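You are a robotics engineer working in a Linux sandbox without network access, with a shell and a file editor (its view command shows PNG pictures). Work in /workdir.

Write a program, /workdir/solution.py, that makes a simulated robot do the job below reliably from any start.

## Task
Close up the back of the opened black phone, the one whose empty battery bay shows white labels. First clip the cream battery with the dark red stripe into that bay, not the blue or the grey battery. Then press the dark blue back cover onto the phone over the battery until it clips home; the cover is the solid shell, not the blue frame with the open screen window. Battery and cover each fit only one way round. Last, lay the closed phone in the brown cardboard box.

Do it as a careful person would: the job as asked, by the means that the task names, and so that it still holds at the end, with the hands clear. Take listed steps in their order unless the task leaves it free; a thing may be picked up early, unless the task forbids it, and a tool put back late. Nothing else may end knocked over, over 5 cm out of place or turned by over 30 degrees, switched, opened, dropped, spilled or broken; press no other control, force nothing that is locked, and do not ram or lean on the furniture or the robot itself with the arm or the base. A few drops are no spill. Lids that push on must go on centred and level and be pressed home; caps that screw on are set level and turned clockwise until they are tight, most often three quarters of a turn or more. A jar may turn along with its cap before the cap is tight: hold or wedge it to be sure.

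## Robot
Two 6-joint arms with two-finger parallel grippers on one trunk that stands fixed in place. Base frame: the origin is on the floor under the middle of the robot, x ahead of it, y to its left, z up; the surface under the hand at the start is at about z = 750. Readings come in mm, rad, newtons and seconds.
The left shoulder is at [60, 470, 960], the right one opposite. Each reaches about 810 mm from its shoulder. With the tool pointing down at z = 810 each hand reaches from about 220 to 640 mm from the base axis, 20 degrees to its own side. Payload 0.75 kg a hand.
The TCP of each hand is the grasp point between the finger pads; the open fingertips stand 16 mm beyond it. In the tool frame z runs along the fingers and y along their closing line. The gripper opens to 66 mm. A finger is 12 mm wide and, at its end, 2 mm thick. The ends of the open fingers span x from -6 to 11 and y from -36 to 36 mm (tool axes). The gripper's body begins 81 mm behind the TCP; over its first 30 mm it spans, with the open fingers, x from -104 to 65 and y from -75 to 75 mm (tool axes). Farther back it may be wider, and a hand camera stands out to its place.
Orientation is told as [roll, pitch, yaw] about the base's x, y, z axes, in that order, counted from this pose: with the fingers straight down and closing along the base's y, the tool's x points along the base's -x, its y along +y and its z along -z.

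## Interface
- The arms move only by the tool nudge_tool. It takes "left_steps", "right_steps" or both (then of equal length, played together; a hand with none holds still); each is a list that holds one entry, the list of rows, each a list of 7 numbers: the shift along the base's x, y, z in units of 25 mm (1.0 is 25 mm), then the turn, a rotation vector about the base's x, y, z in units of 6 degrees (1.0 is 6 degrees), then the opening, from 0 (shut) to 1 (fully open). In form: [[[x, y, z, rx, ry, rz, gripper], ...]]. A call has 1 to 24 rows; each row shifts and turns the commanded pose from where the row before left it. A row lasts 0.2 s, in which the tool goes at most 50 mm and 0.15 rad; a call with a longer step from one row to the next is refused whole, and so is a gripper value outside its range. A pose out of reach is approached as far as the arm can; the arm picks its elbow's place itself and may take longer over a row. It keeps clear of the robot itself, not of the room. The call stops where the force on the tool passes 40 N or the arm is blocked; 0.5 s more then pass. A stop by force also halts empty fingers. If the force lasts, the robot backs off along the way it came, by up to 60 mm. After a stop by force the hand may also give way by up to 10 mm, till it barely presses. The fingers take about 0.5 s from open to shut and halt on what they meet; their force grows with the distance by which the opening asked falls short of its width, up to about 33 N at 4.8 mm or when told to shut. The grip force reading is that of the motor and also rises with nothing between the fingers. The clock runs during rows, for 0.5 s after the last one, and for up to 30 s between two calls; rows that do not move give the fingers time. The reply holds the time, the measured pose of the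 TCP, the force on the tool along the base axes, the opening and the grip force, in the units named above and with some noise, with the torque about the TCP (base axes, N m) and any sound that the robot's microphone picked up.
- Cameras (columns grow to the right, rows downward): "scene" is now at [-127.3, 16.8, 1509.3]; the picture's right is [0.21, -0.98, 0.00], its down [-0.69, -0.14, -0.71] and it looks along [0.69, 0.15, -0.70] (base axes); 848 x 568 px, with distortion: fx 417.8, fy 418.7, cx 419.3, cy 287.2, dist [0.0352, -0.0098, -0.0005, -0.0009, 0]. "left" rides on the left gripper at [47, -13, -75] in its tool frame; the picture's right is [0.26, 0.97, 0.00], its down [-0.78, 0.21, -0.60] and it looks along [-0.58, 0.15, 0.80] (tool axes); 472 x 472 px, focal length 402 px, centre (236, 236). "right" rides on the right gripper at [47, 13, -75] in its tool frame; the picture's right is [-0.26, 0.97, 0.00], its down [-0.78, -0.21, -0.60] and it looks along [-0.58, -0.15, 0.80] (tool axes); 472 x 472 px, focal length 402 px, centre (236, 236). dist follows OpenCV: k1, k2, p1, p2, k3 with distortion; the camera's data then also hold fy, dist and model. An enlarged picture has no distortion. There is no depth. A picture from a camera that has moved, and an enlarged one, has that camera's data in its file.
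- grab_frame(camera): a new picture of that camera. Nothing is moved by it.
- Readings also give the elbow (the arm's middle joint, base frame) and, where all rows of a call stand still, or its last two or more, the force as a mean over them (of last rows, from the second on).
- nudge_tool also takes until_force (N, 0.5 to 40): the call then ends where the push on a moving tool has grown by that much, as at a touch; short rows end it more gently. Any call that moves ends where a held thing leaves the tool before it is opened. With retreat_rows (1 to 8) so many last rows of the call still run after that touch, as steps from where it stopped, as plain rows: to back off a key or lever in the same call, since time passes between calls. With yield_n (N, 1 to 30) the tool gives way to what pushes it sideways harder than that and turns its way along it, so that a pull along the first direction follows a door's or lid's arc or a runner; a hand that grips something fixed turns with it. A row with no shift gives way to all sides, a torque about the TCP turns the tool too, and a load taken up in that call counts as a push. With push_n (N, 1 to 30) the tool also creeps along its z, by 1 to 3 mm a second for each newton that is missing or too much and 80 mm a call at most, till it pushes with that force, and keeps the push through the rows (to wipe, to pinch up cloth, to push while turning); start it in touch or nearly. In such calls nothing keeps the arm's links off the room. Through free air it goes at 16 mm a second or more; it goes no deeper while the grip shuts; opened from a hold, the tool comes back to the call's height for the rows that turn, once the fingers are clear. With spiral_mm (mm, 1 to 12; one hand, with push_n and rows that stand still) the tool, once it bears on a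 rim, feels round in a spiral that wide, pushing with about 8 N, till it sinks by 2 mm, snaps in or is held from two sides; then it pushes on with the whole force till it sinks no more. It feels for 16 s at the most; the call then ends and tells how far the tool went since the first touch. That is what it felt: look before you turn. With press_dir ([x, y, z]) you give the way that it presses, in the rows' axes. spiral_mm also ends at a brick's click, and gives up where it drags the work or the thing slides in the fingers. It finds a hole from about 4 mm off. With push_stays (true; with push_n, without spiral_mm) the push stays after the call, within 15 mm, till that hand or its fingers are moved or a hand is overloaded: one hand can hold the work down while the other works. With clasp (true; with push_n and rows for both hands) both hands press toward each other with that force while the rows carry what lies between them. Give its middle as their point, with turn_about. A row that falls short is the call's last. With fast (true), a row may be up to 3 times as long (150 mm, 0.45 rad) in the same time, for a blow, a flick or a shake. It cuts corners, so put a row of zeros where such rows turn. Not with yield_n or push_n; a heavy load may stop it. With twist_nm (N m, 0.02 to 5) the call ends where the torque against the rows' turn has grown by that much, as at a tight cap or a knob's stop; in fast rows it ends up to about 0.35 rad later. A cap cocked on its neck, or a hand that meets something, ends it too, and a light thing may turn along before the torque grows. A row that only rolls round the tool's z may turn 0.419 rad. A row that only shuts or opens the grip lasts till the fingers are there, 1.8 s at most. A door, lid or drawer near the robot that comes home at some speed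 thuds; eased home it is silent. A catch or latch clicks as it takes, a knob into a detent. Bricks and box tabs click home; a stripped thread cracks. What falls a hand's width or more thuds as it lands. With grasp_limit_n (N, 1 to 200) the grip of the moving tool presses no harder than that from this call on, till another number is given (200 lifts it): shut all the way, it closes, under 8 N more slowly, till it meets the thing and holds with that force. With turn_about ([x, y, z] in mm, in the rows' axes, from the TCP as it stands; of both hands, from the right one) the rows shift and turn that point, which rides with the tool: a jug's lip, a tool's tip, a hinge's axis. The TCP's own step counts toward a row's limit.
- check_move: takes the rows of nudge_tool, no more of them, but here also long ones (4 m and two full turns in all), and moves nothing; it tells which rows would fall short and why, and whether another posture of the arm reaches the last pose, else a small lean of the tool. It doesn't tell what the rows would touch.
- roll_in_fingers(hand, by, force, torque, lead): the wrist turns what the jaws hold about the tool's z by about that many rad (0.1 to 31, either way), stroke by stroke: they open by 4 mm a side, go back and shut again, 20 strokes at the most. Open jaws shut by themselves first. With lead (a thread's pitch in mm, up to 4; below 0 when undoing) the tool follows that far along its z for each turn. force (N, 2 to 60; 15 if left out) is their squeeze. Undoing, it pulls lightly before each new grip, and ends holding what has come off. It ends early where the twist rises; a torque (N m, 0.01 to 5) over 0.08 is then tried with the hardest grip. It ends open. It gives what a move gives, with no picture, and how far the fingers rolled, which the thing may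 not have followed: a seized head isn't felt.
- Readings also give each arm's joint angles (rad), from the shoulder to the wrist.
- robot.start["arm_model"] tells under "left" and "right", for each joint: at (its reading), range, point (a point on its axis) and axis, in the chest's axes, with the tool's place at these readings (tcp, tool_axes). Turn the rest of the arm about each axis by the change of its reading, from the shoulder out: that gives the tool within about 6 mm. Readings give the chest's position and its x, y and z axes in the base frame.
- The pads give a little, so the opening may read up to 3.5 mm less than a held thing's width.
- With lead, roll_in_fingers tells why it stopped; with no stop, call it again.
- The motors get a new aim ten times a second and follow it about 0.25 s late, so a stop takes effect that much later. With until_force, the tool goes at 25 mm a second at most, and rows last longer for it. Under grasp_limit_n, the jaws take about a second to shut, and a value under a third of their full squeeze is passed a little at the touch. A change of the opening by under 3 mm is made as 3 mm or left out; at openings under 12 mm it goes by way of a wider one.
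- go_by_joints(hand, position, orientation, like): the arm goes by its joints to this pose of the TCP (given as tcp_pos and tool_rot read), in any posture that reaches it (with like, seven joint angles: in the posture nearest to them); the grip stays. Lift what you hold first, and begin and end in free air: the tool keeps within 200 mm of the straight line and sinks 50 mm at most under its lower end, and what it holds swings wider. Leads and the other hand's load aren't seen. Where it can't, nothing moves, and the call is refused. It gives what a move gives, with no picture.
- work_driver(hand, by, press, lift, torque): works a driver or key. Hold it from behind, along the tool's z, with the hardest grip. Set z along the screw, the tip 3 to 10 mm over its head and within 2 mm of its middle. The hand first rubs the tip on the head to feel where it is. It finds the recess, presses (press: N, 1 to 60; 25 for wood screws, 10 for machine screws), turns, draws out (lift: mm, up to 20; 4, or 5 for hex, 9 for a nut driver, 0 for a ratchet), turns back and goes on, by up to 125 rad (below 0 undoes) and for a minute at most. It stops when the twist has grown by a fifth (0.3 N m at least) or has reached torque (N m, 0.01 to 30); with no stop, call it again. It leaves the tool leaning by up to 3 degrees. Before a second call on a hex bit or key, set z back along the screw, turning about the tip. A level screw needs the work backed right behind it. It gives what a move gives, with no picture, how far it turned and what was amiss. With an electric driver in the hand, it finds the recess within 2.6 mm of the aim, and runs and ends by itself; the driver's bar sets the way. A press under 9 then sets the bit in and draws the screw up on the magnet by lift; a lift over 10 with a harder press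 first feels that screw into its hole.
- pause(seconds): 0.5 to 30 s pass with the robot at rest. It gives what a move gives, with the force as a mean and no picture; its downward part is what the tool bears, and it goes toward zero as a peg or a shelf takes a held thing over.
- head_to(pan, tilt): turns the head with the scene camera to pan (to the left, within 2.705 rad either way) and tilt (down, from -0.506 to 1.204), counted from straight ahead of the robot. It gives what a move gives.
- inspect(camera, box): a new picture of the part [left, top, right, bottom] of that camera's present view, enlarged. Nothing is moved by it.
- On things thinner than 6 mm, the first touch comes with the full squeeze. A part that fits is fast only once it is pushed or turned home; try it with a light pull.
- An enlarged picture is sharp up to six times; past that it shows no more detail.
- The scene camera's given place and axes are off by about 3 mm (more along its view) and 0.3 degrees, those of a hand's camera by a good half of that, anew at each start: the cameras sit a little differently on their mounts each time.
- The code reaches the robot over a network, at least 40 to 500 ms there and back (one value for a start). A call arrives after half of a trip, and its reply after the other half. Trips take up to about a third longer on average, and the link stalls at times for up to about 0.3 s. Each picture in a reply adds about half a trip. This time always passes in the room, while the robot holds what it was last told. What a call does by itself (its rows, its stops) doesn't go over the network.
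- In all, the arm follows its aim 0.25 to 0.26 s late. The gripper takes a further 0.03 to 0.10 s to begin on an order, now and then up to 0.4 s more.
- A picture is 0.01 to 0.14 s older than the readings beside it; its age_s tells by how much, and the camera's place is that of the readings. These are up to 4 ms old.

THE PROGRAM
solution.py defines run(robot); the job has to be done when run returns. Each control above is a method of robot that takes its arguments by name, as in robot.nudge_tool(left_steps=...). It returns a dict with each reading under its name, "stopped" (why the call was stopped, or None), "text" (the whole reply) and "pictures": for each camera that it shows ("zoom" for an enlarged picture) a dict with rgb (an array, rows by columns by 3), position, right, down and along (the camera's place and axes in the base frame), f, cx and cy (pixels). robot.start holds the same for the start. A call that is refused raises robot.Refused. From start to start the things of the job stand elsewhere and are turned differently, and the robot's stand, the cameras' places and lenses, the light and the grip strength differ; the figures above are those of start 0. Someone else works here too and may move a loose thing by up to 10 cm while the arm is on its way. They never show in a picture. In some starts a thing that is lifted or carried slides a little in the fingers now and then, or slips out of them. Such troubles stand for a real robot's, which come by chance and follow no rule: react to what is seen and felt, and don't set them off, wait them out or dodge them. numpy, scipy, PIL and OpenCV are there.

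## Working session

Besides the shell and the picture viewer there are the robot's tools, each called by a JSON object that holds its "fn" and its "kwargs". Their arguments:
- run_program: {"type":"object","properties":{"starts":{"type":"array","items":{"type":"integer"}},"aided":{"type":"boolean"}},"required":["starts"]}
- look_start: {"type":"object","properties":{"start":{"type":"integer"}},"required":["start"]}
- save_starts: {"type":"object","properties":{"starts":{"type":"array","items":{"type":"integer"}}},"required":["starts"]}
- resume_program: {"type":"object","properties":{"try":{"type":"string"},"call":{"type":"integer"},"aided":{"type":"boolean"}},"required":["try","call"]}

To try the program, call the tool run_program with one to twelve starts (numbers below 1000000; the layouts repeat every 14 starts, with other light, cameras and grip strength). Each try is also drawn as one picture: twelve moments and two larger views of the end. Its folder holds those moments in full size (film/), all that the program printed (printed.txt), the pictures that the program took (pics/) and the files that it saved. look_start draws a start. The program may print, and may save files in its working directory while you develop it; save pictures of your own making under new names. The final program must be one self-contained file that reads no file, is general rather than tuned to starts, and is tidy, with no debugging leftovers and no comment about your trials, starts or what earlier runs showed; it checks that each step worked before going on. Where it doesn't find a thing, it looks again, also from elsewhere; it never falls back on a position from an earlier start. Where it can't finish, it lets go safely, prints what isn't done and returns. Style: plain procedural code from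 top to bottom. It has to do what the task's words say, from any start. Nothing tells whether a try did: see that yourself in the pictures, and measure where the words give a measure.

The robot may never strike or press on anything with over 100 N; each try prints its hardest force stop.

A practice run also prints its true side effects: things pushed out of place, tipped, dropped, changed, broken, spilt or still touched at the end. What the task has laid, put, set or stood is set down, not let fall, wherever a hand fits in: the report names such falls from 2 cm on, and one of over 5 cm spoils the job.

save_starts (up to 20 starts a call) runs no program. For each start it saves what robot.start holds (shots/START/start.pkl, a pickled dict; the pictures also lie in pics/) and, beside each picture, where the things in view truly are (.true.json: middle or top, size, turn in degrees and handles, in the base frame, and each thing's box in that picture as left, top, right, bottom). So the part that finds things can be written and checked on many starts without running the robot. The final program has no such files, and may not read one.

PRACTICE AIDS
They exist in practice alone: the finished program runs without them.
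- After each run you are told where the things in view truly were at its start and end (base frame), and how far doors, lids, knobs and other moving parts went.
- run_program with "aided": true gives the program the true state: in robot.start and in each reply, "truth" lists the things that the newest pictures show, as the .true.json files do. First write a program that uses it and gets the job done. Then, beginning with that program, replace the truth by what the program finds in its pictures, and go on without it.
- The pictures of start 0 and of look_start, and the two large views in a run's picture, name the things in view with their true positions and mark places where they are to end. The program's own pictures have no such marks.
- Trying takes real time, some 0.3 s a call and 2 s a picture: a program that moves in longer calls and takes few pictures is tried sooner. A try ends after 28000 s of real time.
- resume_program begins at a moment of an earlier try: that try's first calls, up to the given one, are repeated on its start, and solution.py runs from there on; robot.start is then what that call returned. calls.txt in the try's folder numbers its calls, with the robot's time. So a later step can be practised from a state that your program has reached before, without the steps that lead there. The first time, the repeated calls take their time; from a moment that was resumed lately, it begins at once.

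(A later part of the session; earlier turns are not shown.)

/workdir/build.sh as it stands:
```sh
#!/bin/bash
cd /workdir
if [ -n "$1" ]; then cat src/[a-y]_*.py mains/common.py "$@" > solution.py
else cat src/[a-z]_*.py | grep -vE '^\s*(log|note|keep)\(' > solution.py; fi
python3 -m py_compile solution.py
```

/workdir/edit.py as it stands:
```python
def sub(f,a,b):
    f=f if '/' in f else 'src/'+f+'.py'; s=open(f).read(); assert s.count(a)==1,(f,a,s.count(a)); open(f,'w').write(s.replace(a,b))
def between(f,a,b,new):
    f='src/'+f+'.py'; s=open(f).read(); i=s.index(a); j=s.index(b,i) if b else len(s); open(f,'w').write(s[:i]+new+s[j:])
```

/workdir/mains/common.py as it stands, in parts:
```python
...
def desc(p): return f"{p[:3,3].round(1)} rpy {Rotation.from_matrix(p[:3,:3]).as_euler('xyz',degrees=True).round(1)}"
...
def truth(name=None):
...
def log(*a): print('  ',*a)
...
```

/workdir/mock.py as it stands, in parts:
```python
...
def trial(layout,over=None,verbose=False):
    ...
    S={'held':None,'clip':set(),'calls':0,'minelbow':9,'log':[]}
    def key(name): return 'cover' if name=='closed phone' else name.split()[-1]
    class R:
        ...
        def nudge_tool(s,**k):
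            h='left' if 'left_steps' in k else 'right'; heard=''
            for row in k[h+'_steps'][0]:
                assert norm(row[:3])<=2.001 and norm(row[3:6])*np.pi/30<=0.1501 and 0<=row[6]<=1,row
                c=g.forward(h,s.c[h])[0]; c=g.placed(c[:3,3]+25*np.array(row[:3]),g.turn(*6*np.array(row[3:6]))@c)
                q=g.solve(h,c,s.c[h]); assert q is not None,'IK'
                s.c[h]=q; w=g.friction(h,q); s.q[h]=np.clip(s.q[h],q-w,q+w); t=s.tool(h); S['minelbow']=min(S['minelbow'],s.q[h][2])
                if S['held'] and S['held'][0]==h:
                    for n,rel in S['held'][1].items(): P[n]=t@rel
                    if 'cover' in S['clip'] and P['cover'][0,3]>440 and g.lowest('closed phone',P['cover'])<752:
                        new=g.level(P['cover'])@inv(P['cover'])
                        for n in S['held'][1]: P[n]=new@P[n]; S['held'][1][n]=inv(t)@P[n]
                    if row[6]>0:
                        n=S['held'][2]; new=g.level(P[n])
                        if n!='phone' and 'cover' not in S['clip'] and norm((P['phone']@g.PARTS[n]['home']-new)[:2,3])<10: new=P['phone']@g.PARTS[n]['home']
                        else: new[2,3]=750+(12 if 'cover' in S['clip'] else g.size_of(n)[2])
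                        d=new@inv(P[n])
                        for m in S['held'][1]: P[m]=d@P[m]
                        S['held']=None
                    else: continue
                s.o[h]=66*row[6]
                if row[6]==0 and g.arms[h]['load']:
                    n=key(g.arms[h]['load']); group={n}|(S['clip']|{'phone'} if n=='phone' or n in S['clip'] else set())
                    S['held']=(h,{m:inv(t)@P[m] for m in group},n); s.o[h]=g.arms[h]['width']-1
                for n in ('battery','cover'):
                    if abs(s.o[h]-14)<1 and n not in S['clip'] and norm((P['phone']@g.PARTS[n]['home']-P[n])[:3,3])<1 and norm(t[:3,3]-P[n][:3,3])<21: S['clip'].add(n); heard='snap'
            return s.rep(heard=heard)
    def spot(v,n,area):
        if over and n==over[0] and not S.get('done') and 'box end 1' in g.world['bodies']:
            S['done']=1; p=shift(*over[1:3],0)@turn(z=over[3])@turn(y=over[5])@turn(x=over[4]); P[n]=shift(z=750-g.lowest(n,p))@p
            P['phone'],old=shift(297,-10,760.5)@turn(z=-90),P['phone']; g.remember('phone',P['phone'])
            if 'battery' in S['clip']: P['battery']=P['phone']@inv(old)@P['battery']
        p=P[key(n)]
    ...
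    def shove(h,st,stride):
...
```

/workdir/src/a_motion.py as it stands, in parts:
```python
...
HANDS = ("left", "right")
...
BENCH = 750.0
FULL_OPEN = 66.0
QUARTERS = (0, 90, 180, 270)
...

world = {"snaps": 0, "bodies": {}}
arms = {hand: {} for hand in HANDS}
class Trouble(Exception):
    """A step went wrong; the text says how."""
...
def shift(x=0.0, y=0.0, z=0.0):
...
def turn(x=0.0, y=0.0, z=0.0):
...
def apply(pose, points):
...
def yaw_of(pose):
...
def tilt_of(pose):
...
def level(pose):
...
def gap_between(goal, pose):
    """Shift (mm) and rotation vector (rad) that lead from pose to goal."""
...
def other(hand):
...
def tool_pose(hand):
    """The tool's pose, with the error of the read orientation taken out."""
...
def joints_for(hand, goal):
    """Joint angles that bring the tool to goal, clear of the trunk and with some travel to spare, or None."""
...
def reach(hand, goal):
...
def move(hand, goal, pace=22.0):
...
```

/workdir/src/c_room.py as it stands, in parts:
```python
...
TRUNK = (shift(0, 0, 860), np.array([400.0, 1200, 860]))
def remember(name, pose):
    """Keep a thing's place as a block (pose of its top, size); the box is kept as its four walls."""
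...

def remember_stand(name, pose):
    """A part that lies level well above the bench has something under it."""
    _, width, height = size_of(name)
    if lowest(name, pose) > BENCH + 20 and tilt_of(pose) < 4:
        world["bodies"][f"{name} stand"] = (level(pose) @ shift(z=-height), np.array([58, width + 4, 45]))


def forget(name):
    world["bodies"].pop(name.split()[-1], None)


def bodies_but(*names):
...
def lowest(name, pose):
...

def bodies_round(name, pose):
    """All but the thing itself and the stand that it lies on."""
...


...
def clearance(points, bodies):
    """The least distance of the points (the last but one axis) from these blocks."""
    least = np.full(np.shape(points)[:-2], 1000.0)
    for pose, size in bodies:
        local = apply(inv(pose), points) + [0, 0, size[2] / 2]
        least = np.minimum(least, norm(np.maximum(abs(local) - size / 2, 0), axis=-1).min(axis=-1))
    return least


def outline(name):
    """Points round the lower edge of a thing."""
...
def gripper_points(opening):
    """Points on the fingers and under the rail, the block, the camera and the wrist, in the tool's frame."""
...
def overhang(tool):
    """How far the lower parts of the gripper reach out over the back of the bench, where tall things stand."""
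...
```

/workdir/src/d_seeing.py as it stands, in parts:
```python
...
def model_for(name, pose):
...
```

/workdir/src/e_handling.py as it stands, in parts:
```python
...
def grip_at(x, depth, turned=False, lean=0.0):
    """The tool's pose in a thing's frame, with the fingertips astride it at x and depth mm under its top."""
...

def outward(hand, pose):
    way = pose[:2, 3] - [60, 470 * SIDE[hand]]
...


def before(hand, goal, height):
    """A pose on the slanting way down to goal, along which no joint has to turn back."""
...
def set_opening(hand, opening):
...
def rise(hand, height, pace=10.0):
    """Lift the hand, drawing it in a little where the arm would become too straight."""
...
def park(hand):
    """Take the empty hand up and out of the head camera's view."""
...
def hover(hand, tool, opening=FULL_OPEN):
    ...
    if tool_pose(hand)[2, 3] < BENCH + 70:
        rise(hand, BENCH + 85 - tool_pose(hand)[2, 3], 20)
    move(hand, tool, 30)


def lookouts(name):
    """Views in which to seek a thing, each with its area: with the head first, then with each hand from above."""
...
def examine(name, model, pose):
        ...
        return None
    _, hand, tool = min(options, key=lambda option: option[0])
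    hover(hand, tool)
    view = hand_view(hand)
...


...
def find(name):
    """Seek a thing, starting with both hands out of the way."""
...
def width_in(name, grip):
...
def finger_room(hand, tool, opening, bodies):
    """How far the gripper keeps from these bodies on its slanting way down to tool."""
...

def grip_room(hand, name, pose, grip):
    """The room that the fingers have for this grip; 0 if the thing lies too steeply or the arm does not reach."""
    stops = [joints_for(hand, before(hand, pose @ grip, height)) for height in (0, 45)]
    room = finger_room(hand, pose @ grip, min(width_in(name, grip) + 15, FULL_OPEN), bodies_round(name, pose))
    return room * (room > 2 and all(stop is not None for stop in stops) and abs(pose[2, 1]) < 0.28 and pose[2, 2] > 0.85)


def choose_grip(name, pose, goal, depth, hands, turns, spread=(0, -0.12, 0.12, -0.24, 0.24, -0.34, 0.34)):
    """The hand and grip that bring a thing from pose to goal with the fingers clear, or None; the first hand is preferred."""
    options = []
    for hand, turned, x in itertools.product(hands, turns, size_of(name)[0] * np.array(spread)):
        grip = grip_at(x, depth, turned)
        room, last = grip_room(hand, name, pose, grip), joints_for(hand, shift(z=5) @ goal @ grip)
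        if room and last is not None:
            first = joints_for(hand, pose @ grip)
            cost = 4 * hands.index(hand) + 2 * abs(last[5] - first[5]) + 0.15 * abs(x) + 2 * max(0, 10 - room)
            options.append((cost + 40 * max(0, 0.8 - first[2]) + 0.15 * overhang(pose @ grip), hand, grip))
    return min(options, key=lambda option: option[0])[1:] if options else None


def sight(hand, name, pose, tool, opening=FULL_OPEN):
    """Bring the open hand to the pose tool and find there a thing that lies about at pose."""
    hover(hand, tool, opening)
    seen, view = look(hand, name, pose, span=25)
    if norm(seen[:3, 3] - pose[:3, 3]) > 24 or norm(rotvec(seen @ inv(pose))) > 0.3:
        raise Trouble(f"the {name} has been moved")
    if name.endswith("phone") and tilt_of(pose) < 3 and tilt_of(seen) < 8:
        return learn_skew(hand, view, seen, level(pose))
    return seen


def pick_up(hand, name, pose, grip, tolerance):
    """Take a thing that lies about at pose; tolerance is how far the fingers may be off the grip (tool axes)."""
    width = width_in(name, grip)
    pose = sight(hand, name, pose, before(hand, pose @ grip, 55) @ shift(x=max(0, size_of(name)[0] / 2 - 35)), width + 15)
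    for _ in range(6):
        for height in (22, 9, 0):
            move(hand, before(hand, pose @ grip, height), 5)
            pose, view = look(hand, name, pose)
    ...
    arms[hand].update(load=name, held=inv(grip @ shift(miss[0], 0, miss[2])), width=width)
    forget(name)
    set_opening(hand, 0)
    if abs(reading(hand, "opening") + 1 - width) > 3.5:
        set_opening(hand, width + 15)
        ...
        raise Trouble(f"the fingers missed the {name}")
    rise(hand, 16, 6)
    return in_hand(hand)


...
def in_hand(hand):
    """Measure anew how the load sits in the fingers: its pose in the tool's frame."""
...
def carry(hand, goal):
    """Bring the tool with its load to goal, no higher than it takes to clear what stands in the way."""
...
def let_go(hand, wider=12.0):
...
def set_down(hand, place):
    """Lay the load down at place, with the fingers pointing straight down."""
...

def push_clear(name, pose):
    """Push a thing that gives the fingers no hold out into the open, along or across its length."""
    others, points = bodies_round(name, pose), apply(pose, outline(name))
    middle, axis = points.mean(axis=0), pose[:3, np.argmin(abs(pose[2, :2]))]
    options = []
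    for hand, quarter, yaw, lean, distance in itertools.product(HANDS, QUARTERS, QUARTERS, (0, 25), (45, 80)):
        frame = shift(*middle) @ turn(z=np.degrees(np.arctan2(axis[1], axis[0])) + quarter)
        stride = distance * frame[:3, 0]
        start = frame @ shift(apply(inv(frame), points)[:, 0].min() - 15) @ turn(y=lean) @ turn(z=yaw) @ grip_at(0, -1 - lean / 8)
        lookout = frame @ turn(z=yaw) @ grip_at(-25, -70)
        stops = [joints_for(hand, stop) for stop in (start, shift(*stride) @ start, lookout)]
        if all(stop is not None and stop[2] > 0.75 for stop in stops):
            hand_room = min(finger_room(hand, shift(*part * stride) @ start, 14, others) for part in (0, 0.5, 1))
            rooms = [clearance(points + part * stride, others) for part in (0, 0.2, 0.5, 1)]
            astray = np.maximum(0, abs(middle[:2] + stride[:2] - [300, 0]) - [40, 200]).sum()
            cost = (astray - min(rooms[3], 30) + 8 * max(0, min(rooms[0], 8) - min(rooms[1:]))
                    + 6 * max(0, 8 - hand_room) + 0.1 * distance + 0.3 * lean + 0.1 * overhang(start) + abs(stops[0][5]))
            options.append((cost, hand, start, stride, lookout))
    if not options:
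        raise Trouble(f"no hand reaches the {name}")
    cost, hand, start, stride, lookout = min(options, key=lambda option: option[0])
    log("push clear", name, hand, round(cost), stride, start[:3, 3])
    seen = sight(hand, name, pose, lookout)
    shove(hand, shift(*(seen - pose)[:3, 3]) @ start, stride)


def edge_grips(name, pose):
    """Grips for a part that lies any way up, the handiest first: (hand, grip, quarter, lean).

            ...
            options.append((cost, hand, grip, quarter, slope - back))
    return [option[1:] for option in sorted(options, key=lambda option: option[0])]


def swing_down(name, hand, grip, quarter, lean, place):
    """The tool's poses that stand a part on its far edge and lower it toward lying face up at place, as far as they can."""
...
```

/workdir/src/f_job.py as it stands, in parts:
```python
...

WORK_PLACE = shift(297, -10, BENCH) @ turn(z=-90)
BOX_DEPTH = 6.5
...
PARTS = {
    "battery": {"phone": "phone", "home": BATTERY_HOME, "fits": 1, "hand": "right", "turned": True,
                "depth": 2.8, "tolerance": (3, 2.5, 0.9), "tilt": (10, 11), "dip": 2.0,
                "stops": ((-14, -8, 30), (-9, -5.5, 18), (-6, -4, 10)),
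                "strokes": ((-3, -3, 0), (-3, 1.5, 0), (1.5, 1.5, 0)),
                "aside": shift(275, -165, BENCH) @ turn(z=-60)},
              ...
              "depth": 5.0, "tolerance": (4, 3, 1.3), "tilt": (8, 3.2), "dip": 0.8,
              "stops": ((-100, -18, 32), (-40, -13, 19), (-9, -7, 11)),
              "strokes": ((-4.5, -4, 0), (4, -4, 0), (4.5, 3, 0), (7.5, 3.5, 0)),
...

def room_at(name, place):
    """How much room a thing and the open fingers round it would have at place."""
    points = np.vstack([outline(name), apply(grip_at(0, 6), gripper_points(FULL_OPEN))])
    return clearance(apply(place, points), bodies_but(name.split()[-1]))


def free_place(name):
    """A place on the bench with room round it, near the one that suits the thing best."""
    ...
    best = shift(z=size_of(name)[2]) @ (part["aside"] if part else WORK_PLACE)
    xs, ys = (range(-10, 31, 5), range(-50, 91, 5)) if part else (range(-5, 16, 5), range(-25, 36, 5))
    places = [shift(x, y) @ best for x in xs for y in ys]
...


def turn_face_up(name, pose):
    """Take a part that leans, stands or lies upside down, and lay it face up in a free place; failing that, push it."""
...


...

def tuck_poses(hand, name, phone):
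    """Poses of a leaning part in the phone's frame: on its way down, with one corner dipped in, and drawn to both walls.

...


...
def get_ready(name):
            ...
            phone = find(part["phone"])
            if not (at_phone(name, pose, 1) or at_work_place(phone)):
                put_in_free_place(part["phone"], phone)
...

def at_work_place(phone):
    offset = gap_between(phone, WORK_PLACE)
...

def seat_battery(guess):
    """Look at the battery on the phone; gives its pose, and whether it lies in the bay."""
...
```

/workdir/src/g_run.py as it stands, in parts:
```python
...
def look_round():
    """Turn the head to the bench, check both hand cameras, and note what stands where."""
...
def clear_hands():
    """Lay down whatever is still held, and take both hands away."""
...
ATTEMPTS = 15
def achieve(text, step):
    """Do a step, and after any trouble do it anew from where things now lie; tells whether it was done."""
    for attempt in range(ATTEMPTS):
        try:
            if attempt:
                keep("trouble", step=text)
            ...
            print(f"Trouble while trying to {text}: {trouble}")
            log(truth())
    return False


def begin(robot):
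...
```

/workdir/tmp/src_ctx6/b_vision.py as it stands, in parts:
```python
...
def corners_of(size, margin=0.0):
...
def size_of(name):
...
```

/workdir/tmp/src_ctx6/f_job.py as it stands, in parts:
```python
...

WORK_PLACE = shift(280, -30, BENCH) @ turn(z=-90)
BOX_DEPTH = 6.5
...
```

```bash
cd /workdir && cp -r src tmp/src_ctx7 && cat > /tmp/e.py <<'E'
from edit import *
# signed clearance
sub('c_room','''    """The least distance of the points (the last but one axis) from these blocks."""
    least = np.full(np.shape(points)[:-2], 1000.0)
    for pose, size in bodies:
        local = apply(inv(pose), points) + [0, 0, size[2] / 2]
        least = np.minimum(least, norm(np.maximum(abs(local) - size / 2, 0), axis=-1).min(axis=-1))
    return least
''','''    """The least distance of the points (the last but one axis) from these blocks; below 0 inside one."""
    least = np.full(np.shape(points)[:-2], 1000.0)
    for pose, size in bodies:
        beyond = abs(apply(inv(pose), points) + [0, 0, size[2] / 2]) - size / 2
        distances = norm(np.maximum(beyond, 0), axis=-1) + np.minimum(beyond.max(axis=-1), 0)
        least = np.minimum(least, distances.min(axis=-1))
    return least
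''')
between('c_room','def remember_stand','def forget','''def remember_stand(name, pose):
    """A part that lies level well above the bench has something under it."""
    _, width, height = size_of(name)
    known = world["bodies"].get(f"{name} stand")
    if lowest(name, pose) > BENCH + 20 and tilt_of(pose) < 6 and (not known or norm((known[0] - pose)[:2, 3]) < 14):
        world["bodies"][f"{name} stand"] = (level(pose) @ shift(z=-height), np.array([58, width + 4, 45]))


''')
sub('c_room','''def bodies_round(name, pose):''','''def upper_face(name, pose):
    """The frame of the face that is uppermost, in the thing's own frame."""
    return np.eye(4) if pose[2, 2] > 0 else shift(z=-size_of(name)[2]) @ turn(x=180)


def bodies_round(name, pose):''')
# varied choices
sub('e_handling','''def outward(hand, pose):''','''def ranked(options, doubt):
    """Options (cost, ...) without their cost, the cheapest first.

    With each setback the costs count for less, so that a move that fails is not chosen again and again.
    """
    luck = np.random.default_rng(world["setbacks"]).normal(size=len(options)) * doubt * max(0, world["setbacks"] - 2)
    return [options[index][1:] for index in np.argsort(luck + [option[0] for option in options])]


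def outward(hand, pose):''')
sub('a_motion','world = {"snaps": 0, "bodies": {}}','world = {"snaps": 0, "setbacks": 0, "bodies": {}}')
sub('e_handling','''        rise(hand, BENCH + 85 - tool_pose(hand)[2, 3], 20)
    move(hand, tool, 30)
''','''        rise(hand, BENCH + 85 - tool_pose(hand)[2, 3], 20)
    if tool[2, 3] < BENCH + 110 and norm((tool - tool_pose(hand))[:3, 3]) > 80:
        move(hand, before(hand, tool, 25), 30)   # the arm sags over a long way
    move(hand, tool, 20)
''')
sub('e_handling','''    _, hand, tool = min(options, key=lambda option: option[0])
    hover''','''    hand, tool = ranked(options, 0.05)[0]
    hover''')
between('e_handling','def grip_room','def sight','''def grip_room(hand, name, pose, grip):
    """The room that the fingers have for this grip; 0 if the thing lies too steeply or the arm does not reach."""
    tool = pose @ grip
    stops = [joints_for(hand, before(hand, tool, height)) for height in (0, 45)]
    room = finger_room(hand, tool, min(width_in(name, grip) + 15, FULL_OPEN), bodies_round(name, pose))
    return room * (room > 2 and all(stop is not None for stop in stops) and abs(tool[2, 1]) < 0.28 and tool[2, 2] < -0.85)


def choose_grip(name, pose, goal, depth, hands, turns, spread=(0, -0.12, 0.12, -0.24, 0.24, -0.34, 0.34)):
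    """The hand and grip that bring a thing from pose to goal with the fingers clear, or None.

    The first hand is preferred. A leaning thing rocks when it is touched, so it is taken deeper where there is room.
    """
    face, options = upper_face(name, pose), []
    extras = (0, 3) if tilt_of(pose @ face) > 8 else (0,)
    for hand, turned, x, deeper in itertools.product(hands, turns, size_of(name)[0] * np.array(spread), extras):
        grip = face @ grip_at(x, depth + deeper, turned)
        room, last = grip_room(hand, name, pose, grip), joints_for(hand, shift(z=5) @ goal @ grip)
        if room and last is not None:
            first = joints_for(hand, pose @ grip)
            sunk = lowest(name, pose) - apply(pose @ grip, gripper_points(width_in(name, grip) + 15))[:, 2].min()
            cost = 4 * hands.index(hand) + 2 * abs(last[5] - first[5]) + 0.15 * abs(x) + 2 * max(0, 10 - room)
            cost += 40 * max(0, 0.8 - first[2]) + 0.15 * overhang(pose @ grip) + 5 * max(0, sunk + 0.5) - 2.5 * deeper
            options.append((cost, hand, grip))
    return ranked(options, 0.7)[0] if options else None


''')
sub('e_handling','''    pose = sight(hand, name, pose, before(hand, pose @ grip, 55) @ shift(x=max(0, size_of(name)[0] / 2 - 35)), width + 15)
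    for _ in range(6):
''','''    aside = max(0, size_of(name)[0] / 2 - 35)
    pose = sight(hand, name, pose, before(hand, pose @ grip, 55) @ shift(x=aside), width + 15)
    if aside:
        move(hand, before(hand, pose @ grip, 45), 10)
    for _ in range(6):
''')
sub('e_handling','''    forget(name)
    set_opening(hand, 0)''','''    forget(name)
    remember_stand(name, pose)
    set_opening(hand, 0)''')
sub('e_handling','''    rise(hand, 16, 6)
    return in_hand(hand)
''','''    unhook(hand, name, pose)
    rise(hand, 16, 6)
    return in_hand(hand)
''')
sub('e_handling','''def pick_up(hand''','''def unhook(hand, name, pose):
    """Draw a thing that was taken beside a stand away from it, so that it does not catch there on lifting."""
    points = apply(pose, outline(name))
    for body, stand in world["bodies"].items():
        if body.endswith("stand") and lowest(name, pose) < BENCH + 20 and clearance(points, [stand]) < 5:
            away = min(points[:, :2] - stand[0][:2, 3], key=norm)
            move(hand, shift(*12 * away / norm(away), 2) @ tool_pose(hand), 4)


def pick_up(hand''')
between('e_handling','def push_clear','def edge_grips','''def push_clear(name, pose):
    """Push a thing that gives the fingers no hold out into the open, along or across its length."""
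    others, points, corners = bodies_round(name, pose), apply(pose, outline(name)), apply(pose, corners_of(size_of(name)))
    middle, axis = corners.mean(axis=0), pose[:3, np.argmin(abs(pose[2, :2]))]
    options = []
    for hand, quarter, yaw, lean, distance in itertools.product(HANDS, QUARTERS, QUARTERS, (0, 25), (45, 80)):
        frame = shift(*middle) @ turn(z=np.degrees(np.arctan2(axis[1], axis[0])) + quarter)
        stride = distance * frame[:3, 0]
        x, _, z = np.min(sorted(apply(inv(frame), corners), key=lambda corner: corner[0])[:4], axis=0)
        start = frame @ shift(x - 15, 0, z) @ turn(y=lean) @ turn(z=yaw) @ grip_at(0, -0.5 - lean / 8)
        lookout = frame @ turn(z=yaw) @ grip_at(-25, -65)
        stops = [joints_for(hand, stop) for stop in (start, shift(*stride) @ start, lookout)]
        if all(stop is not None and stop[2] > 0.75 for stop in stops):
            hand_room = min(finger_room(hand, shift(*part * stride) @ start, 14, others) for part in (0, 0.25, 0.5, 0.75, 1))
            rooms = [clearance(points + part * stride, others) for part in (0, 0.25, 0.5, 0.75, 1)]
            astray = np.maximum(0, abs(middle[:2] + stride[:2] - [300, 0]) - [40, 200]).sum()
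            cost = (astray - min(rooms[-1], 30) + 8 * max(0, min(rooms[0], 8) - min(rooms[1:])) + 6 * max(0, 8 - hand_room)
                    + 0.1 * distance + 0.3 * lean + 0.1 * overhang(start) + abs(stops[0][5]))
            options.append((cost, hand, start, stride, lookout))
    if not options:
        raise Trouble(f"no hand reaches the {name}")
    hand, start, stride, lookout = ranked(options, 2)[0]
    log("push clear", name, hand, round(min(option[0] for option in options)), stride, start[:3, 3])
    seen = sight(hand, name, pose, lookout)
    shove(hand, shift(*(seen - pose)[:3, 3]) @ start, stride)


''')
sub('e_handling','''    return [option[1:] for option in sorted(options, key=lambda option: option[0])]
''','''    return ranked(options, 1.5)
''')
sub('f_job','shift(297, -10, BENCH)','shift(280, -30, BENCH)')
sub('f_job','"dip": 2.0','"dip": 1.7')
sub('f_job','((-100, -18, 32), (-40, -13, 19), (-9, -7, 11))','((-100, -9, 32), (-40, -8, 19), (-9, -7, 11))')
sub('f_job','''def room_at(name, place):
    """How much room a thing and the open fingers round it would have at place."""
    points = np.vstack([outline(name), apply(grip_at(0, 6), gripper_points(FULL_OPEN))])
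    return clearance(apply(place, points), bodies_but(name.split()[-1]))
''','''def room_at(name, place, but=None):
    """How much room a thing and the open fingers round it would have at place, with one other thing left out."""
    points = np.vstack([outline(name), apply(grip_at(0, 6), gripper_points(FULL_OPEN))])
    return clearance(apply(place, points), bodies_but(name.split()[-1], but))
''')
sub('f_job','(range(-5, 16, 5), range(-25, 36, 5))','(range(-10, 11, 5), range(-10, 31, 5))')
between('f_job','def turn_face_up','def tuck_poses','''def lay_out(name, pose, place):
    """Carry a thing to place with the same face up; tells whether a grip was found for that."""
    part = PARTS.get(name, {"depth": 6, "hand": "right", "tolerance": (5, 3, 2)})
    choice = choose_grip(name, pose, place, part["depth"], (part["hand"], other(part["hand"])), (False, True))
    if choice:
        log("lay out", name, choice[0], desc(place), choice[1][:3, 3])
        pick_up(choice[0], model_for(name, pose), pose, choice[1], part["tolerance"])
        set_down(choice[0], place)
        remember(name, place)
    return bool(choice)


def plan_turning(name, pose):
    """The hand, the grip and the tool's poses that lay a part face up in a free place, or None."""
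    rest = free_place(name)
    places = [shift(x) @ rest @ turn(z=yaw) for yaw in (0, -30, 30, -75, 75, 105, -105, 150, -150, 180) for x in (0, 25)]
    best = None
    for (hand, grip, quarter, lean), place in itertools.product(edge_grips(name, pose)[:4], places):
        tools = swing_down(name, hand, grip, quarter, lean, place) if room_at(name, place) > 5 else []
        if len(tools) >= 5:
            return hand, grip, tools
        if len(tools) > len(best[2] if best else []):
            best = hand, grip, tools
    return best


def turn_face_up(name, pose):
    """Take a part that leans, stands or lies face down and lay it face up; tells whether a way was found for that."""
    plan = plan_turning(name, pose)
    if plan:
        hand, grip, tools = plan
        log("swing", hand, desc(grip), desc(tools[0] @ inv(grip)), len(tools))
        pick_up(hand, model_for(name, pose), pose, grip, (3.5, 3, 1.3))
        carry(hand, shift(z=14) @ tools[0])
        for tool in tools:
            move(hand, tool, 4)
        let_go(hand)
    return bool(plan)


def put_in_free_place(name, pose):
    """Move a thing to, or at least toward, where it lies face up and the hands and the head camera get at it well."""
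    place = free_place(name)
    if (pose[2, 2] > 0 and lay_out(name, pose, place)) or (name in PARTS and turn_face_up(name, pose)):
        return
    for yaw in (0, 60, -60, 120) if pose[2, 2] < -0.85 else ():
        face_down = place @ turn(z=yaw) @ upper_face(name, pose)
        if plan_turning(name, face_down) and lay_out(name, pose, face_down):
            return
    push_clear(model_for(name, pose), pose)


''')
sub('f_job','at_work_place(phone)):','at_work_place(phone, name)):')
sub('f_job','''    for _ in range(6):
        pose = find(name)
''','''    for rounds in range(6):
        world["setbacks"] += rounds > 1
        pose = find(name)
''')
between('f_job','def at_work_place','def seat_battery','''def at_work_place(phone, name):
    """Whether both hands can work on the phone where it lies, once the part is lifted."""
    offset = gap_between(phone, WORK_PLACE)
    room = min(4, room_at("phone", free_place("phone"), name) - 8)
    return abs(offset[0]) < 18 and -18 < offset[1] < 38 and norm(offset[3:]) < 0.2 and room_at("phone", phone, name) > room


''')
sub('g_run','''    for attempt in range(ATTEMPTS):
        try:
''','''    world["setbacks"] = 0
    for attempt in range(ATTEMPTS):
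        try:
''')
sub('g_run','''            log(truth())
''','''            log(truth())
            world["setbacks"] += 1
''')
E
PYTHONPATH=. python3 /tmp/e.py; sed -i 's/shift(297,-10,760.5)/shift(280,-30,760.5)/' mock.py; sed -n 70,100p mock.py
```

```text
        _shove(h,st,stride); n=over[0]; P[n]=g.level(shift(*stride)@P[n]); P[n][2,3]=750+g.size_of(n)[2]
    _shove=G['shove']
    G.update(press=lambda h,m:g.play(h,g.still_rows(h,1)),spot=spot,shove=shove,locate=lambda v,n,*a:(P[key(n)].copy(),{'body':1}),fit=lambda v,n,*a:(P[key(n)].copy(),{'body':1}),calibrate=lambda h:True,
      has_colours=lambda v,n,p:n!='battery' or (p[:3,2]@P[n][:3,2]>0 and g.apply(inv(p),v['pose'][:3,3])[2]>0),
      log=lambda *a:S['log'].append(' '.join(map(str,a))),note=lambda *a,**k:None,keep=lambda *a,**k:None,truth=lambda *a:'',true_pose=lambda n:'',off_plan=lambda *a:'',
      desc=lambda p:str(p[:3,3].round()),ATTEMPTS=2,print=lambda *a:S['log'].append('!! '+' '.join(map(str,a))))
    G['run'](R())
    L=[l[:110] for l in S['log'] if verbose or l.startswith(('!!','swing','push','laying')+(('lay out',) if over else ()))]
    print(layout,over or '',S['calls'],'elbow',round(S['minelbow'],2),' | '.join(L).replace('  ',' '),flush=True)
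if __name__=='__main__':
    np.set_printoptions(suppress=True,precision=1)
    for a in sys.argv[1:]:
        v=a.split(','); trial(int(v[0]),(v[1],*map(float,v[2:])) if len(v)>1 else None)
```

```bash
cd /workdir && cat > /tmp/e.py <<'E'
from edit import *
sub('./mock.py',"    def key(name):","    def flat(n,p):\n        f=g.upper_face(n,p) if p[2,2]<-0.7 else np.eye(4); q=g.level(p@f); q[2,3]=750+g.size_of(n)[2]; return q@inv(f)\n    def key(name):")
sub('./mock.py',"                        else: new[2,3]=750+(12 if 'cover' in S['clip'] else g.size_of(n)[2])\n","                        elif 'cover' in S['clip']: new[2,3]=762\n                        else: new=flat(n,P[n])\n")
sub('./mock.py',"P[n]=g.level(shift(*stride)@P[n]); P[n][2,3]=750+g.size_of(n)[2]","P[n]=flat(n,shift(*stride)@P[n])")
sub('./mock.py',"desc=lambda p:str(p[:3,3].round())","desc=lambda p:str(np.r_[p[:3,3],g.yaw_of(p)].round().astype(int))")
E
PYTHONPATH=. python3 /tmp/e.py; (time python3 mock.py 3 13 5 1,battery,351,-23,136,180,0 7,battery,338,-42,56,-170,7) > tmp/m1.txt 2>&1 & (time python3 mock.py 13,battery,350,-12,0,0,0 5,cover,295,112,-70,33,0 5,battery,285,-105,-60,7,11  7,cover,238,-20,-90,10,0 ) > tmp/m2.txt 2>&1; wait; cat tmp/m1.txt tmp/m2.txt | cut -c1-700
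```

```text
3  172 elbow 0.91 laying right [ -19  0 -47 -177] 15 [0.801, 1.057, 0.906, -0.4, 0.742, -2.371] | !! Done.
13  172 elbow 0.91 laying left [ 11  8 -47 -8] 0 [0.941, 1.044, 0.91, -0.468, 0.907, -2.046] | !! Done.
5  171 elbow 0.92 laying right [ -18  8 -46 -167] 15 [0.799, 1.004, 0.929, -0.205, 0.995, -2.382] | !! Done.
1 ('battery', 351.0, -23.0, 136.0, 180.0, 0.0) 204 elbow 0.88 lay out battery right [ 275 -165 750 -60] [ 9.6 -0. -18.6] | swing right [ 35  0 -14 -180] [ 300 -139 777 -90] 5 | laying left [-19  0 -47 178] 15 [0.732, 1.072, 0.874, -0.472, 0.822, -2.181] | !! Done.
7 ('battery', 338.0, -42.0, 56.0, -170.0, 7.0) 205 elbow 0.84 lay out battery right [ 265 -180 750 -60] [ 15.9 -0. -18.6] | swing right [ 35  0 -14 -180] [ 290 -154 777 -90] 5 | laying left [-16 -4 -39 -89] 0 [0.868, 1.085, 0.842, -0.572, 0.875, -2.01] | !! Done.

real	1m11.714s
user	1m10.870s
sys	0m0.216s
13 ('battery', 350.0, -12.0, 0.0, 0.0, 0.0) 209 elbow 0.91 lay out phone right [270  0 760 -90] [-30.6  0.  10.4] | push clear battery left 77 [-45.  0.  0.] [383. -15.2 768.1] | lay out battery right [ 275 -165 755 -60] [-3.2 0. 13.6] | laying left [ 11  8 -47 -8] 0 [0.941, 1.044, 0.91, -0.468, 0.907, -2.046] | !! Done.
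5 ('cover', 295.0, 112.0, -70.0, 33.0, 0.0) 225 elbow 0.92 lay out phone right [280 -30 760 -90] [-3.2 0. 10.4] | push clear cover left 4 [ 15.4 -42.3  0. ] [272.4 179.7 766.9] | push clear cover left 24 [-15.4 42.3  0. ] [337.  -3.3 766.9] | lay out cover left [260 190 757 -75] [-25.4  0.  11.4] | laying right [ -18  8 -46 -167] 15 [0.799, 1.004, 0.929, -0.205, 0.995, -2.382] | !! Done.
5 ('battery', 285.0, -105.0, -60.0, 7.0, 11.0) 172 elbow 0.92 lay out battery right [ 265 -215 755 -60] [ 3.2 0. 10.6] | laying right [ -18  8 -46 -167] 15 [0.799, 1.004, 0.929, -0.205, 0.995, -2.382] | !! Done.
7 ('cover', 238.0, -20.0, -90.0, 10.0, 0.0) 341 elbow 0.84 lay out phone right [270 -30 760 -90] [ 3.2 0. 10.4] | push clear cover right 29 [-0. 45. 0.] [241.8 -94.5 766.9] | push clear cover right 13 [-0. 80. 0.] [241.2 -49.5 766.9] | push clear cover left -2 [-0. 45. 0.] [241.2 30.5 766.9] | push clear cover left -2 [-0. 45. 0.] [241.2 75.5 766.9] | push clear cover left -3 [ 0. -80.  0.] [241.2 269.5 766.9] | push clear cover left -2 [-0. 80. 0.] [241.2 40.5 766.9] | !! Trouble while trying to press the back cover home: the cover and the phone still lie awkwardly | push clear cover left -3 [ 0. -45.  0.] [241.2 269.5 766.9] | push clear cover left -2 [-0. 45. 0.] [241.2 75.5 766.9] | push

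real	2m41.119s
user	2m40.159s
sys	0m0.387s
```

```bash
cd /workdir; sed -n '/^def drag_clear/,/^def /p' runs/038_start21/solution.py | head -40; grep -l -i "drag" runs/*/out.txt | head
```

```text
def drag_clear(name, pose):
    """Slide a thing that leaves no room for the fingers into the open, with the fingertips on its top."""
    others = bodies_but(name.split()[-1])
    options = []
    for angle in range(0, 360, 20):
        stride = 45 * turn(z=angle)[:3, 0]
        rooms = [clearance(apply(shift(*part * stride) @ pose, outline(name)), others) for part in (0, 0.3, 1)]
        off_middle = np.maximum(0, abs(pose[:2, 3] + stride[:2] - [300, 0]) - [25, 170]).sum()
        options.append((off_middle - min(rooms[2], 35) + 3 * max(0, min(rooms[0], 8) - rooms[1]), stride))
    stride = min(options, key=lambda option: option[0])[1]
    options = []
    for hand, x, y, yaw in itertools.product(HANDS, (0, -0.25, 0.25), (0, -0.2, 0.2), range(0, 360, 45)):
        grip = shift(*size_of(name) * [x, y, 0]) @ turn(z=yaw) @ grip_at(0, 0)
        stops = [joints_for(hand, stop @ pose @ grip) for stop in (np.eye(4), shift(*stride))]
        if all(stop is not None and stop[2] > STRETCHED for stop in stops):
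            room = finger_room(hand, name, pose @ grip, 8)
            options.append((15 * (abs(x) + abs(y)) + abs(stops[0][5]) + 2 * max(0, 12 - room), hand, grip))
    if not options:
        raise Trouble(f"no hand reaches the {name}")
    _, hand, grip = min(options, key=lambda option: option[0])
    log("drag", name, hand, stride, desc(grip))
    pose = sight(hand, name, pose, before(hand, pose @ grip, 55))
    set_opening(hand, 8)
    for height in (15, 2, -8):
        move(hand, before(hand, pose @ grip, height), 5)
    move(hand, shift(*stride + [0, 0, -8]) @ tool_pose(hand), 4)
    rise(hand, 40)


# ---------------------------------------------------------------- the job

WORK_PLACE = shift(280, -30, BENCH) @ turn(z=-90)
BOX_DEPTH = 6.5
# fits: 1 goes into the phone, -1 goes over it. tilt: roll and pitch while a corner is tucked in, with dip to go.
PARTS = {
    "battery": {"phone": "phone", "home": BATTERY_HOME, "fits": 1, "hand": "right", "turned": True,
                "depth": 2.8, "tolerance": (3, 2.5, 0.9), "tilt": (10, 11), "dip": 1.3,
                "stops": ((-14, -8, 30), (-9, -5.5, 18), (-6, -4, 10)),
                "strokes": ((-3, -3, 0), (-3, 1.5, 0), (1.5, 1.5, 0)),
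                "aside": shift(275, -165, BENCH) @ turn(z=-60)},
runs/035_start12/out.txt
```

```bash
cd /workdir && grep -E "drag|TRUTH" runs/035_start12/out.txt | cut -c1-170 | head -8; python3 - <<'E'
import cv2,glob
fs=sorted(glob.glob('/workdir/runs/045_start33/film/*.png'))
im=cv2.imread(fs[6]); print(im.shape); im2=cv2.imread('/workdir/runs/045_start33/pics/007_scene.png')
h=min(im.shape[0],im2.shape[0])
import numpy as np
cv2.imwrite('/workdir/tmp/a.png',np.hstack([cv2.resize(im,None,fx=500/im.shape[0],fy=500/im.shape[0])[:500],cv2.resize(im2,None,fx=500/im2.shape[0],fy=500/im2.shape[0])[:500]]))
E
```

```text
   TRUTH phone[271, -14, 756] yaw -90 tilt 1 cover[350, 150, 781] yaw 0 tilt 0 battery[344, -63, 767] yaw -87 tilt 90
   drag battery left [-45.   0.   0.] [-2.3 -2.3 16.4] rpy [180.   0.  45.]
   TRUTH phone[271, -14, 756] yaw -90 tilt 1 cover[350, 150, 781] yaw 0 tilt 0 battery[344, -63, 767] yaw -87 tilt 90
   drag battery left [-45.   0.   0.] [-2.3 -2.3 16.4] rpy [180.   0.  45.]
   TRUTH phone[271, -14, 756] yaw -90 tilt 1 cover[350, 150, 781] yaw 0 tilt 0 battery[344, -63, 767] yaw -87 tilt 90
   drag battery left [-45.   0.   0.] [-2.3 -2.3 16.4] rpy [180.   0.  45.]
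   TRUTH phone[271, -14, 756] yaw -90 tilt 1 cover[350, 150, 781] yaw 0 tilt 0 battery[344, -63, 767] yaw -87 tilt 90
   drag battery left [-45.   0.   0.] [-2.3 -2.3 16.4] rpy [180.   0.  45.]
(400, 640, 3)
```

View /workdir/tmp/a.png

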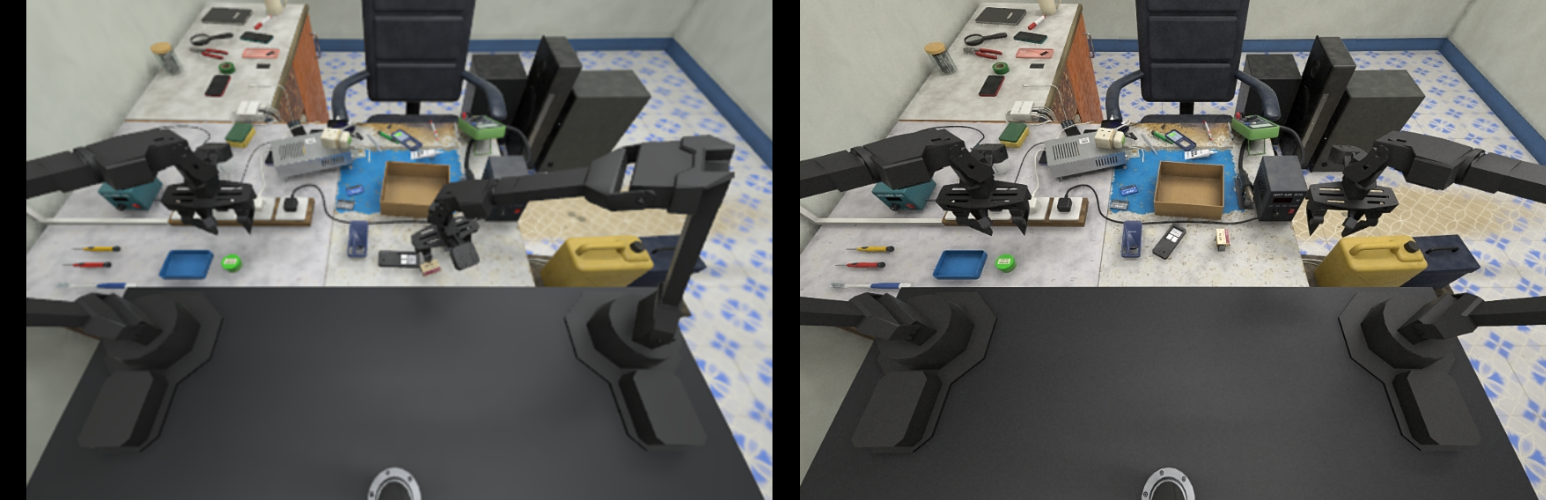

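```bash
cd /workdir && cat > /tmp/e.py <<'E'
from edit import *
between('e_handling','def push_clear','def edge_grips','''def push_clear(name, pose):
    """Slide a thing that gives the fingers no hold out into the open, with the fingertips behind it or on its top."""
    others, points, corners = bodies_round(name, pose), apply(pose, outline(name)), apply(pose, corners_of(size_of(name)))
    middle, axis = corners.mean(axis=0), pose[:3, np.argmin(abs(pose[2, :2]))]
    options = []
    for quarter, distance in itertools.product(QUARTERS, (45, 80)):
        frame = shift(*middle) @ turn(z=np.degrees(np.arctan2(axis[1], axis[0])) + quarter)
        stride = distance * frame[:3, 0]
        rooms = [clearance(points + part * stride, others) for part in (0, 0.25, 0.5, 0.75, 1)]
        astray = np.maximum(0, abs(middle[:2] + stride[:2] - [300, 0]) - [35, 200]).sum()
        way_cost = 2 * astray - min(rooms[-1], 30) + 8 * max(0, min(rooms[0], 8) - min(rooms[1:])) + 0.1 * distance
        x, _, z = np.min(sorted(apply(inv(frame), corners), key=lambda corner: corner[0])[:4], axis=0)
        touches = [(0, shift(x - 15, 0, z + 0.5)), (8, shift(x - 15, 0, z + 3.5) @ turn(y=25))]
        touches += [(5, shift(z=size_of(name)[2] / 2 - 6))] if abs(pose[2, 2]) > 0.96 else []
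        for hand, yaw, (cost, touch) in itertools.product(HANDS, QUARTERS, touches):
            start, lookout = frame @ touch @ turn(z=yaw) @ grip_at(0, 0), frame @ turn(z=yaw) @ grip_at(-25, -65)
            stops = [joints_for(hand, stop) for stop in (start, shift(*stride) @ start, lookout)]
            if all(stop is not None and stop[2] > 0.75 for stop in stops):
                room = min(finger_room(hand, shift(*part * stride) @ start, 14, others) for part in (0, 0.25, 0.5, 0.75, 1))
                cost += way_cost + 6 * max(0, 8 - room) + 0.1 * overhang(start) + abs(stops[0][5])
                options.append((cost, hand, start, stride, lookout))
    if not options:
        raise Trouble(f"no hand reaches the {name}")
    hand, start, stride, lookout = ranked(options, 2)[0]
    log("push clear", name, hand, round(min(option[0] for option in options)), stride, start[:3, 3] - middle)
    seen = sight(hand, name, pose, lookout)
    shove(hand, shift(*(seen - pose)[:3, 3]) @ start, stride)


''')
E
PYTHONPATH=. python3 /tmp/e.py; (python3 mock.py 13,battery,350,-12,0,0,0 5,cover,295,112,-70,33,0 ) > tmp/m1.txt 2>&1 & (python3 mock.py  7,cover,230,-20,-90,0,0 7,battery,232,-50,-90,0,0) > tmp/m2.txt 2>&1; wait; cat tmp/m1.txt tmp/m2.txt | sed 's/| laying.*| !!/!!/' | cut -c1-600
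cat > mains/drag.py <<'E'
def test(robot):
    begin(robot); look_round()
    put_in_free_place('phone',find('phone'))
    for name,place in (('cover',shift(244,90,757)@turn(z=-90)),('battery',shift(244,-150,755)@turn(z=-90))):
        try:
            lay_out(name,find(name),place)
            for k in range(2):
                log(truth()); pose=find(name); 
                _r=ranked
                if k==0: globals()['ranked']=lambda o,d:_r([x for x in o if norm((x[2]-pose)[:2,3])<8 and x[3][0]>30],d)
                push_clear(name,pose); globals()['ranked']=_r
            park(PARTS[name]['hand']); log(truth())
        except Trouble as t: print('Trouble',t); clear_hands()
    clear_hands(); log(truth())
E
./build.sh mains/drag.py
```

```text
13 ('battery', 350.0, -12.0, 0.0, 0.0, 0.0) 184 elbow 0.82 lay out phone right [270  0 760 -90] [-30.6  0.  10.4] | push clear battery left 40 [ 0. 45. 0.] [ 0. -3.2 12.9] !! Done.
5 ('cover', 295.0, 112.0, -70.0, 33.0, 0.0) 225 elbow 0.92 lay out phone right [280 -30 760 -90] [-3.2 0. 10.4] | push clear cover left 4 [ 15.4 -42.3  0. ] [-24.4 67.  -0.1] | push clear cover left 24 [-15.4 42.3  0. ] [ 26.6 -73.  13.4] | lay out cover left [260 190 757 -75] [-25.4  0.  11.4] !! Done.
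7 ('cover', 230.0, -20.0, -90.0, 0.0, 0.0) 242 elbow 0.84 lay out phone right [270 -30 760 -90] [ 3.2 0. 10.4] | push clear cover right 19 [45. 0. 0.] [-30.9 -0.  13.5] | lay out cover left [260 200 757 -75] [-3.2 0. 11.4] | !! Trouble while trying to press the back cover home: the cover did not clip in !! Done.
7 ('battery', 232.0, -50.0, -90.0, 0.0, 0.0) 187 elbow 0.84 swing right [ 0 2 14 90] [ 290 -180 755 -30] 8 !! Done.
```

```bash
cd /workdir && cat > /tmp/e.py <<'E'
from edit import *
sub('e_handling','''                room = min(finger_room(hand, shift(*part * stride) @ start, 14, others) for part in (0, 0.25, 0.5, 0.75, 1))
''','''                room = min(finger_room(hand, shift(*step) @ start, 14, others + [TRUNK]) for step in steps)
''')
sub('e_handling','''        rooms = [clearance(points + part * stride, others) for part in (0, 0.25, 0.5, 0.75, 1)]
''','''        steps = np.linspace(0 * stride, stride, 5)
        rooms = clearance(points + steps[:, None], others)
''')
E
PYTHONPATH=. python3 /tmp/e.py; python3 mock.py  7,cover,228,-20,-90,0,0 | cut -c1-500; ./build.sh mains/drag.py
```

```text
7 ('cover', 228.0, -20.0, -90.0, 0.0, 0.0) 245 elbow 0.84 lay out phone right [270 -30 760 -90] [ 3.2 0. 10.4] | push clear cover left 111 [45. 0. 0.] [-3.2 0. 13.9] | lay out cover left [260 200 757 -75] [-3.2 0. 11.4] | !! Trouble while trying to press the back cover home: the cover did not clip in | laying left [-16 -4 -39 -89] 0 [0.868, 1.085, 0.842, -0.572, 0.875, -2.01] | !! Done.
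```

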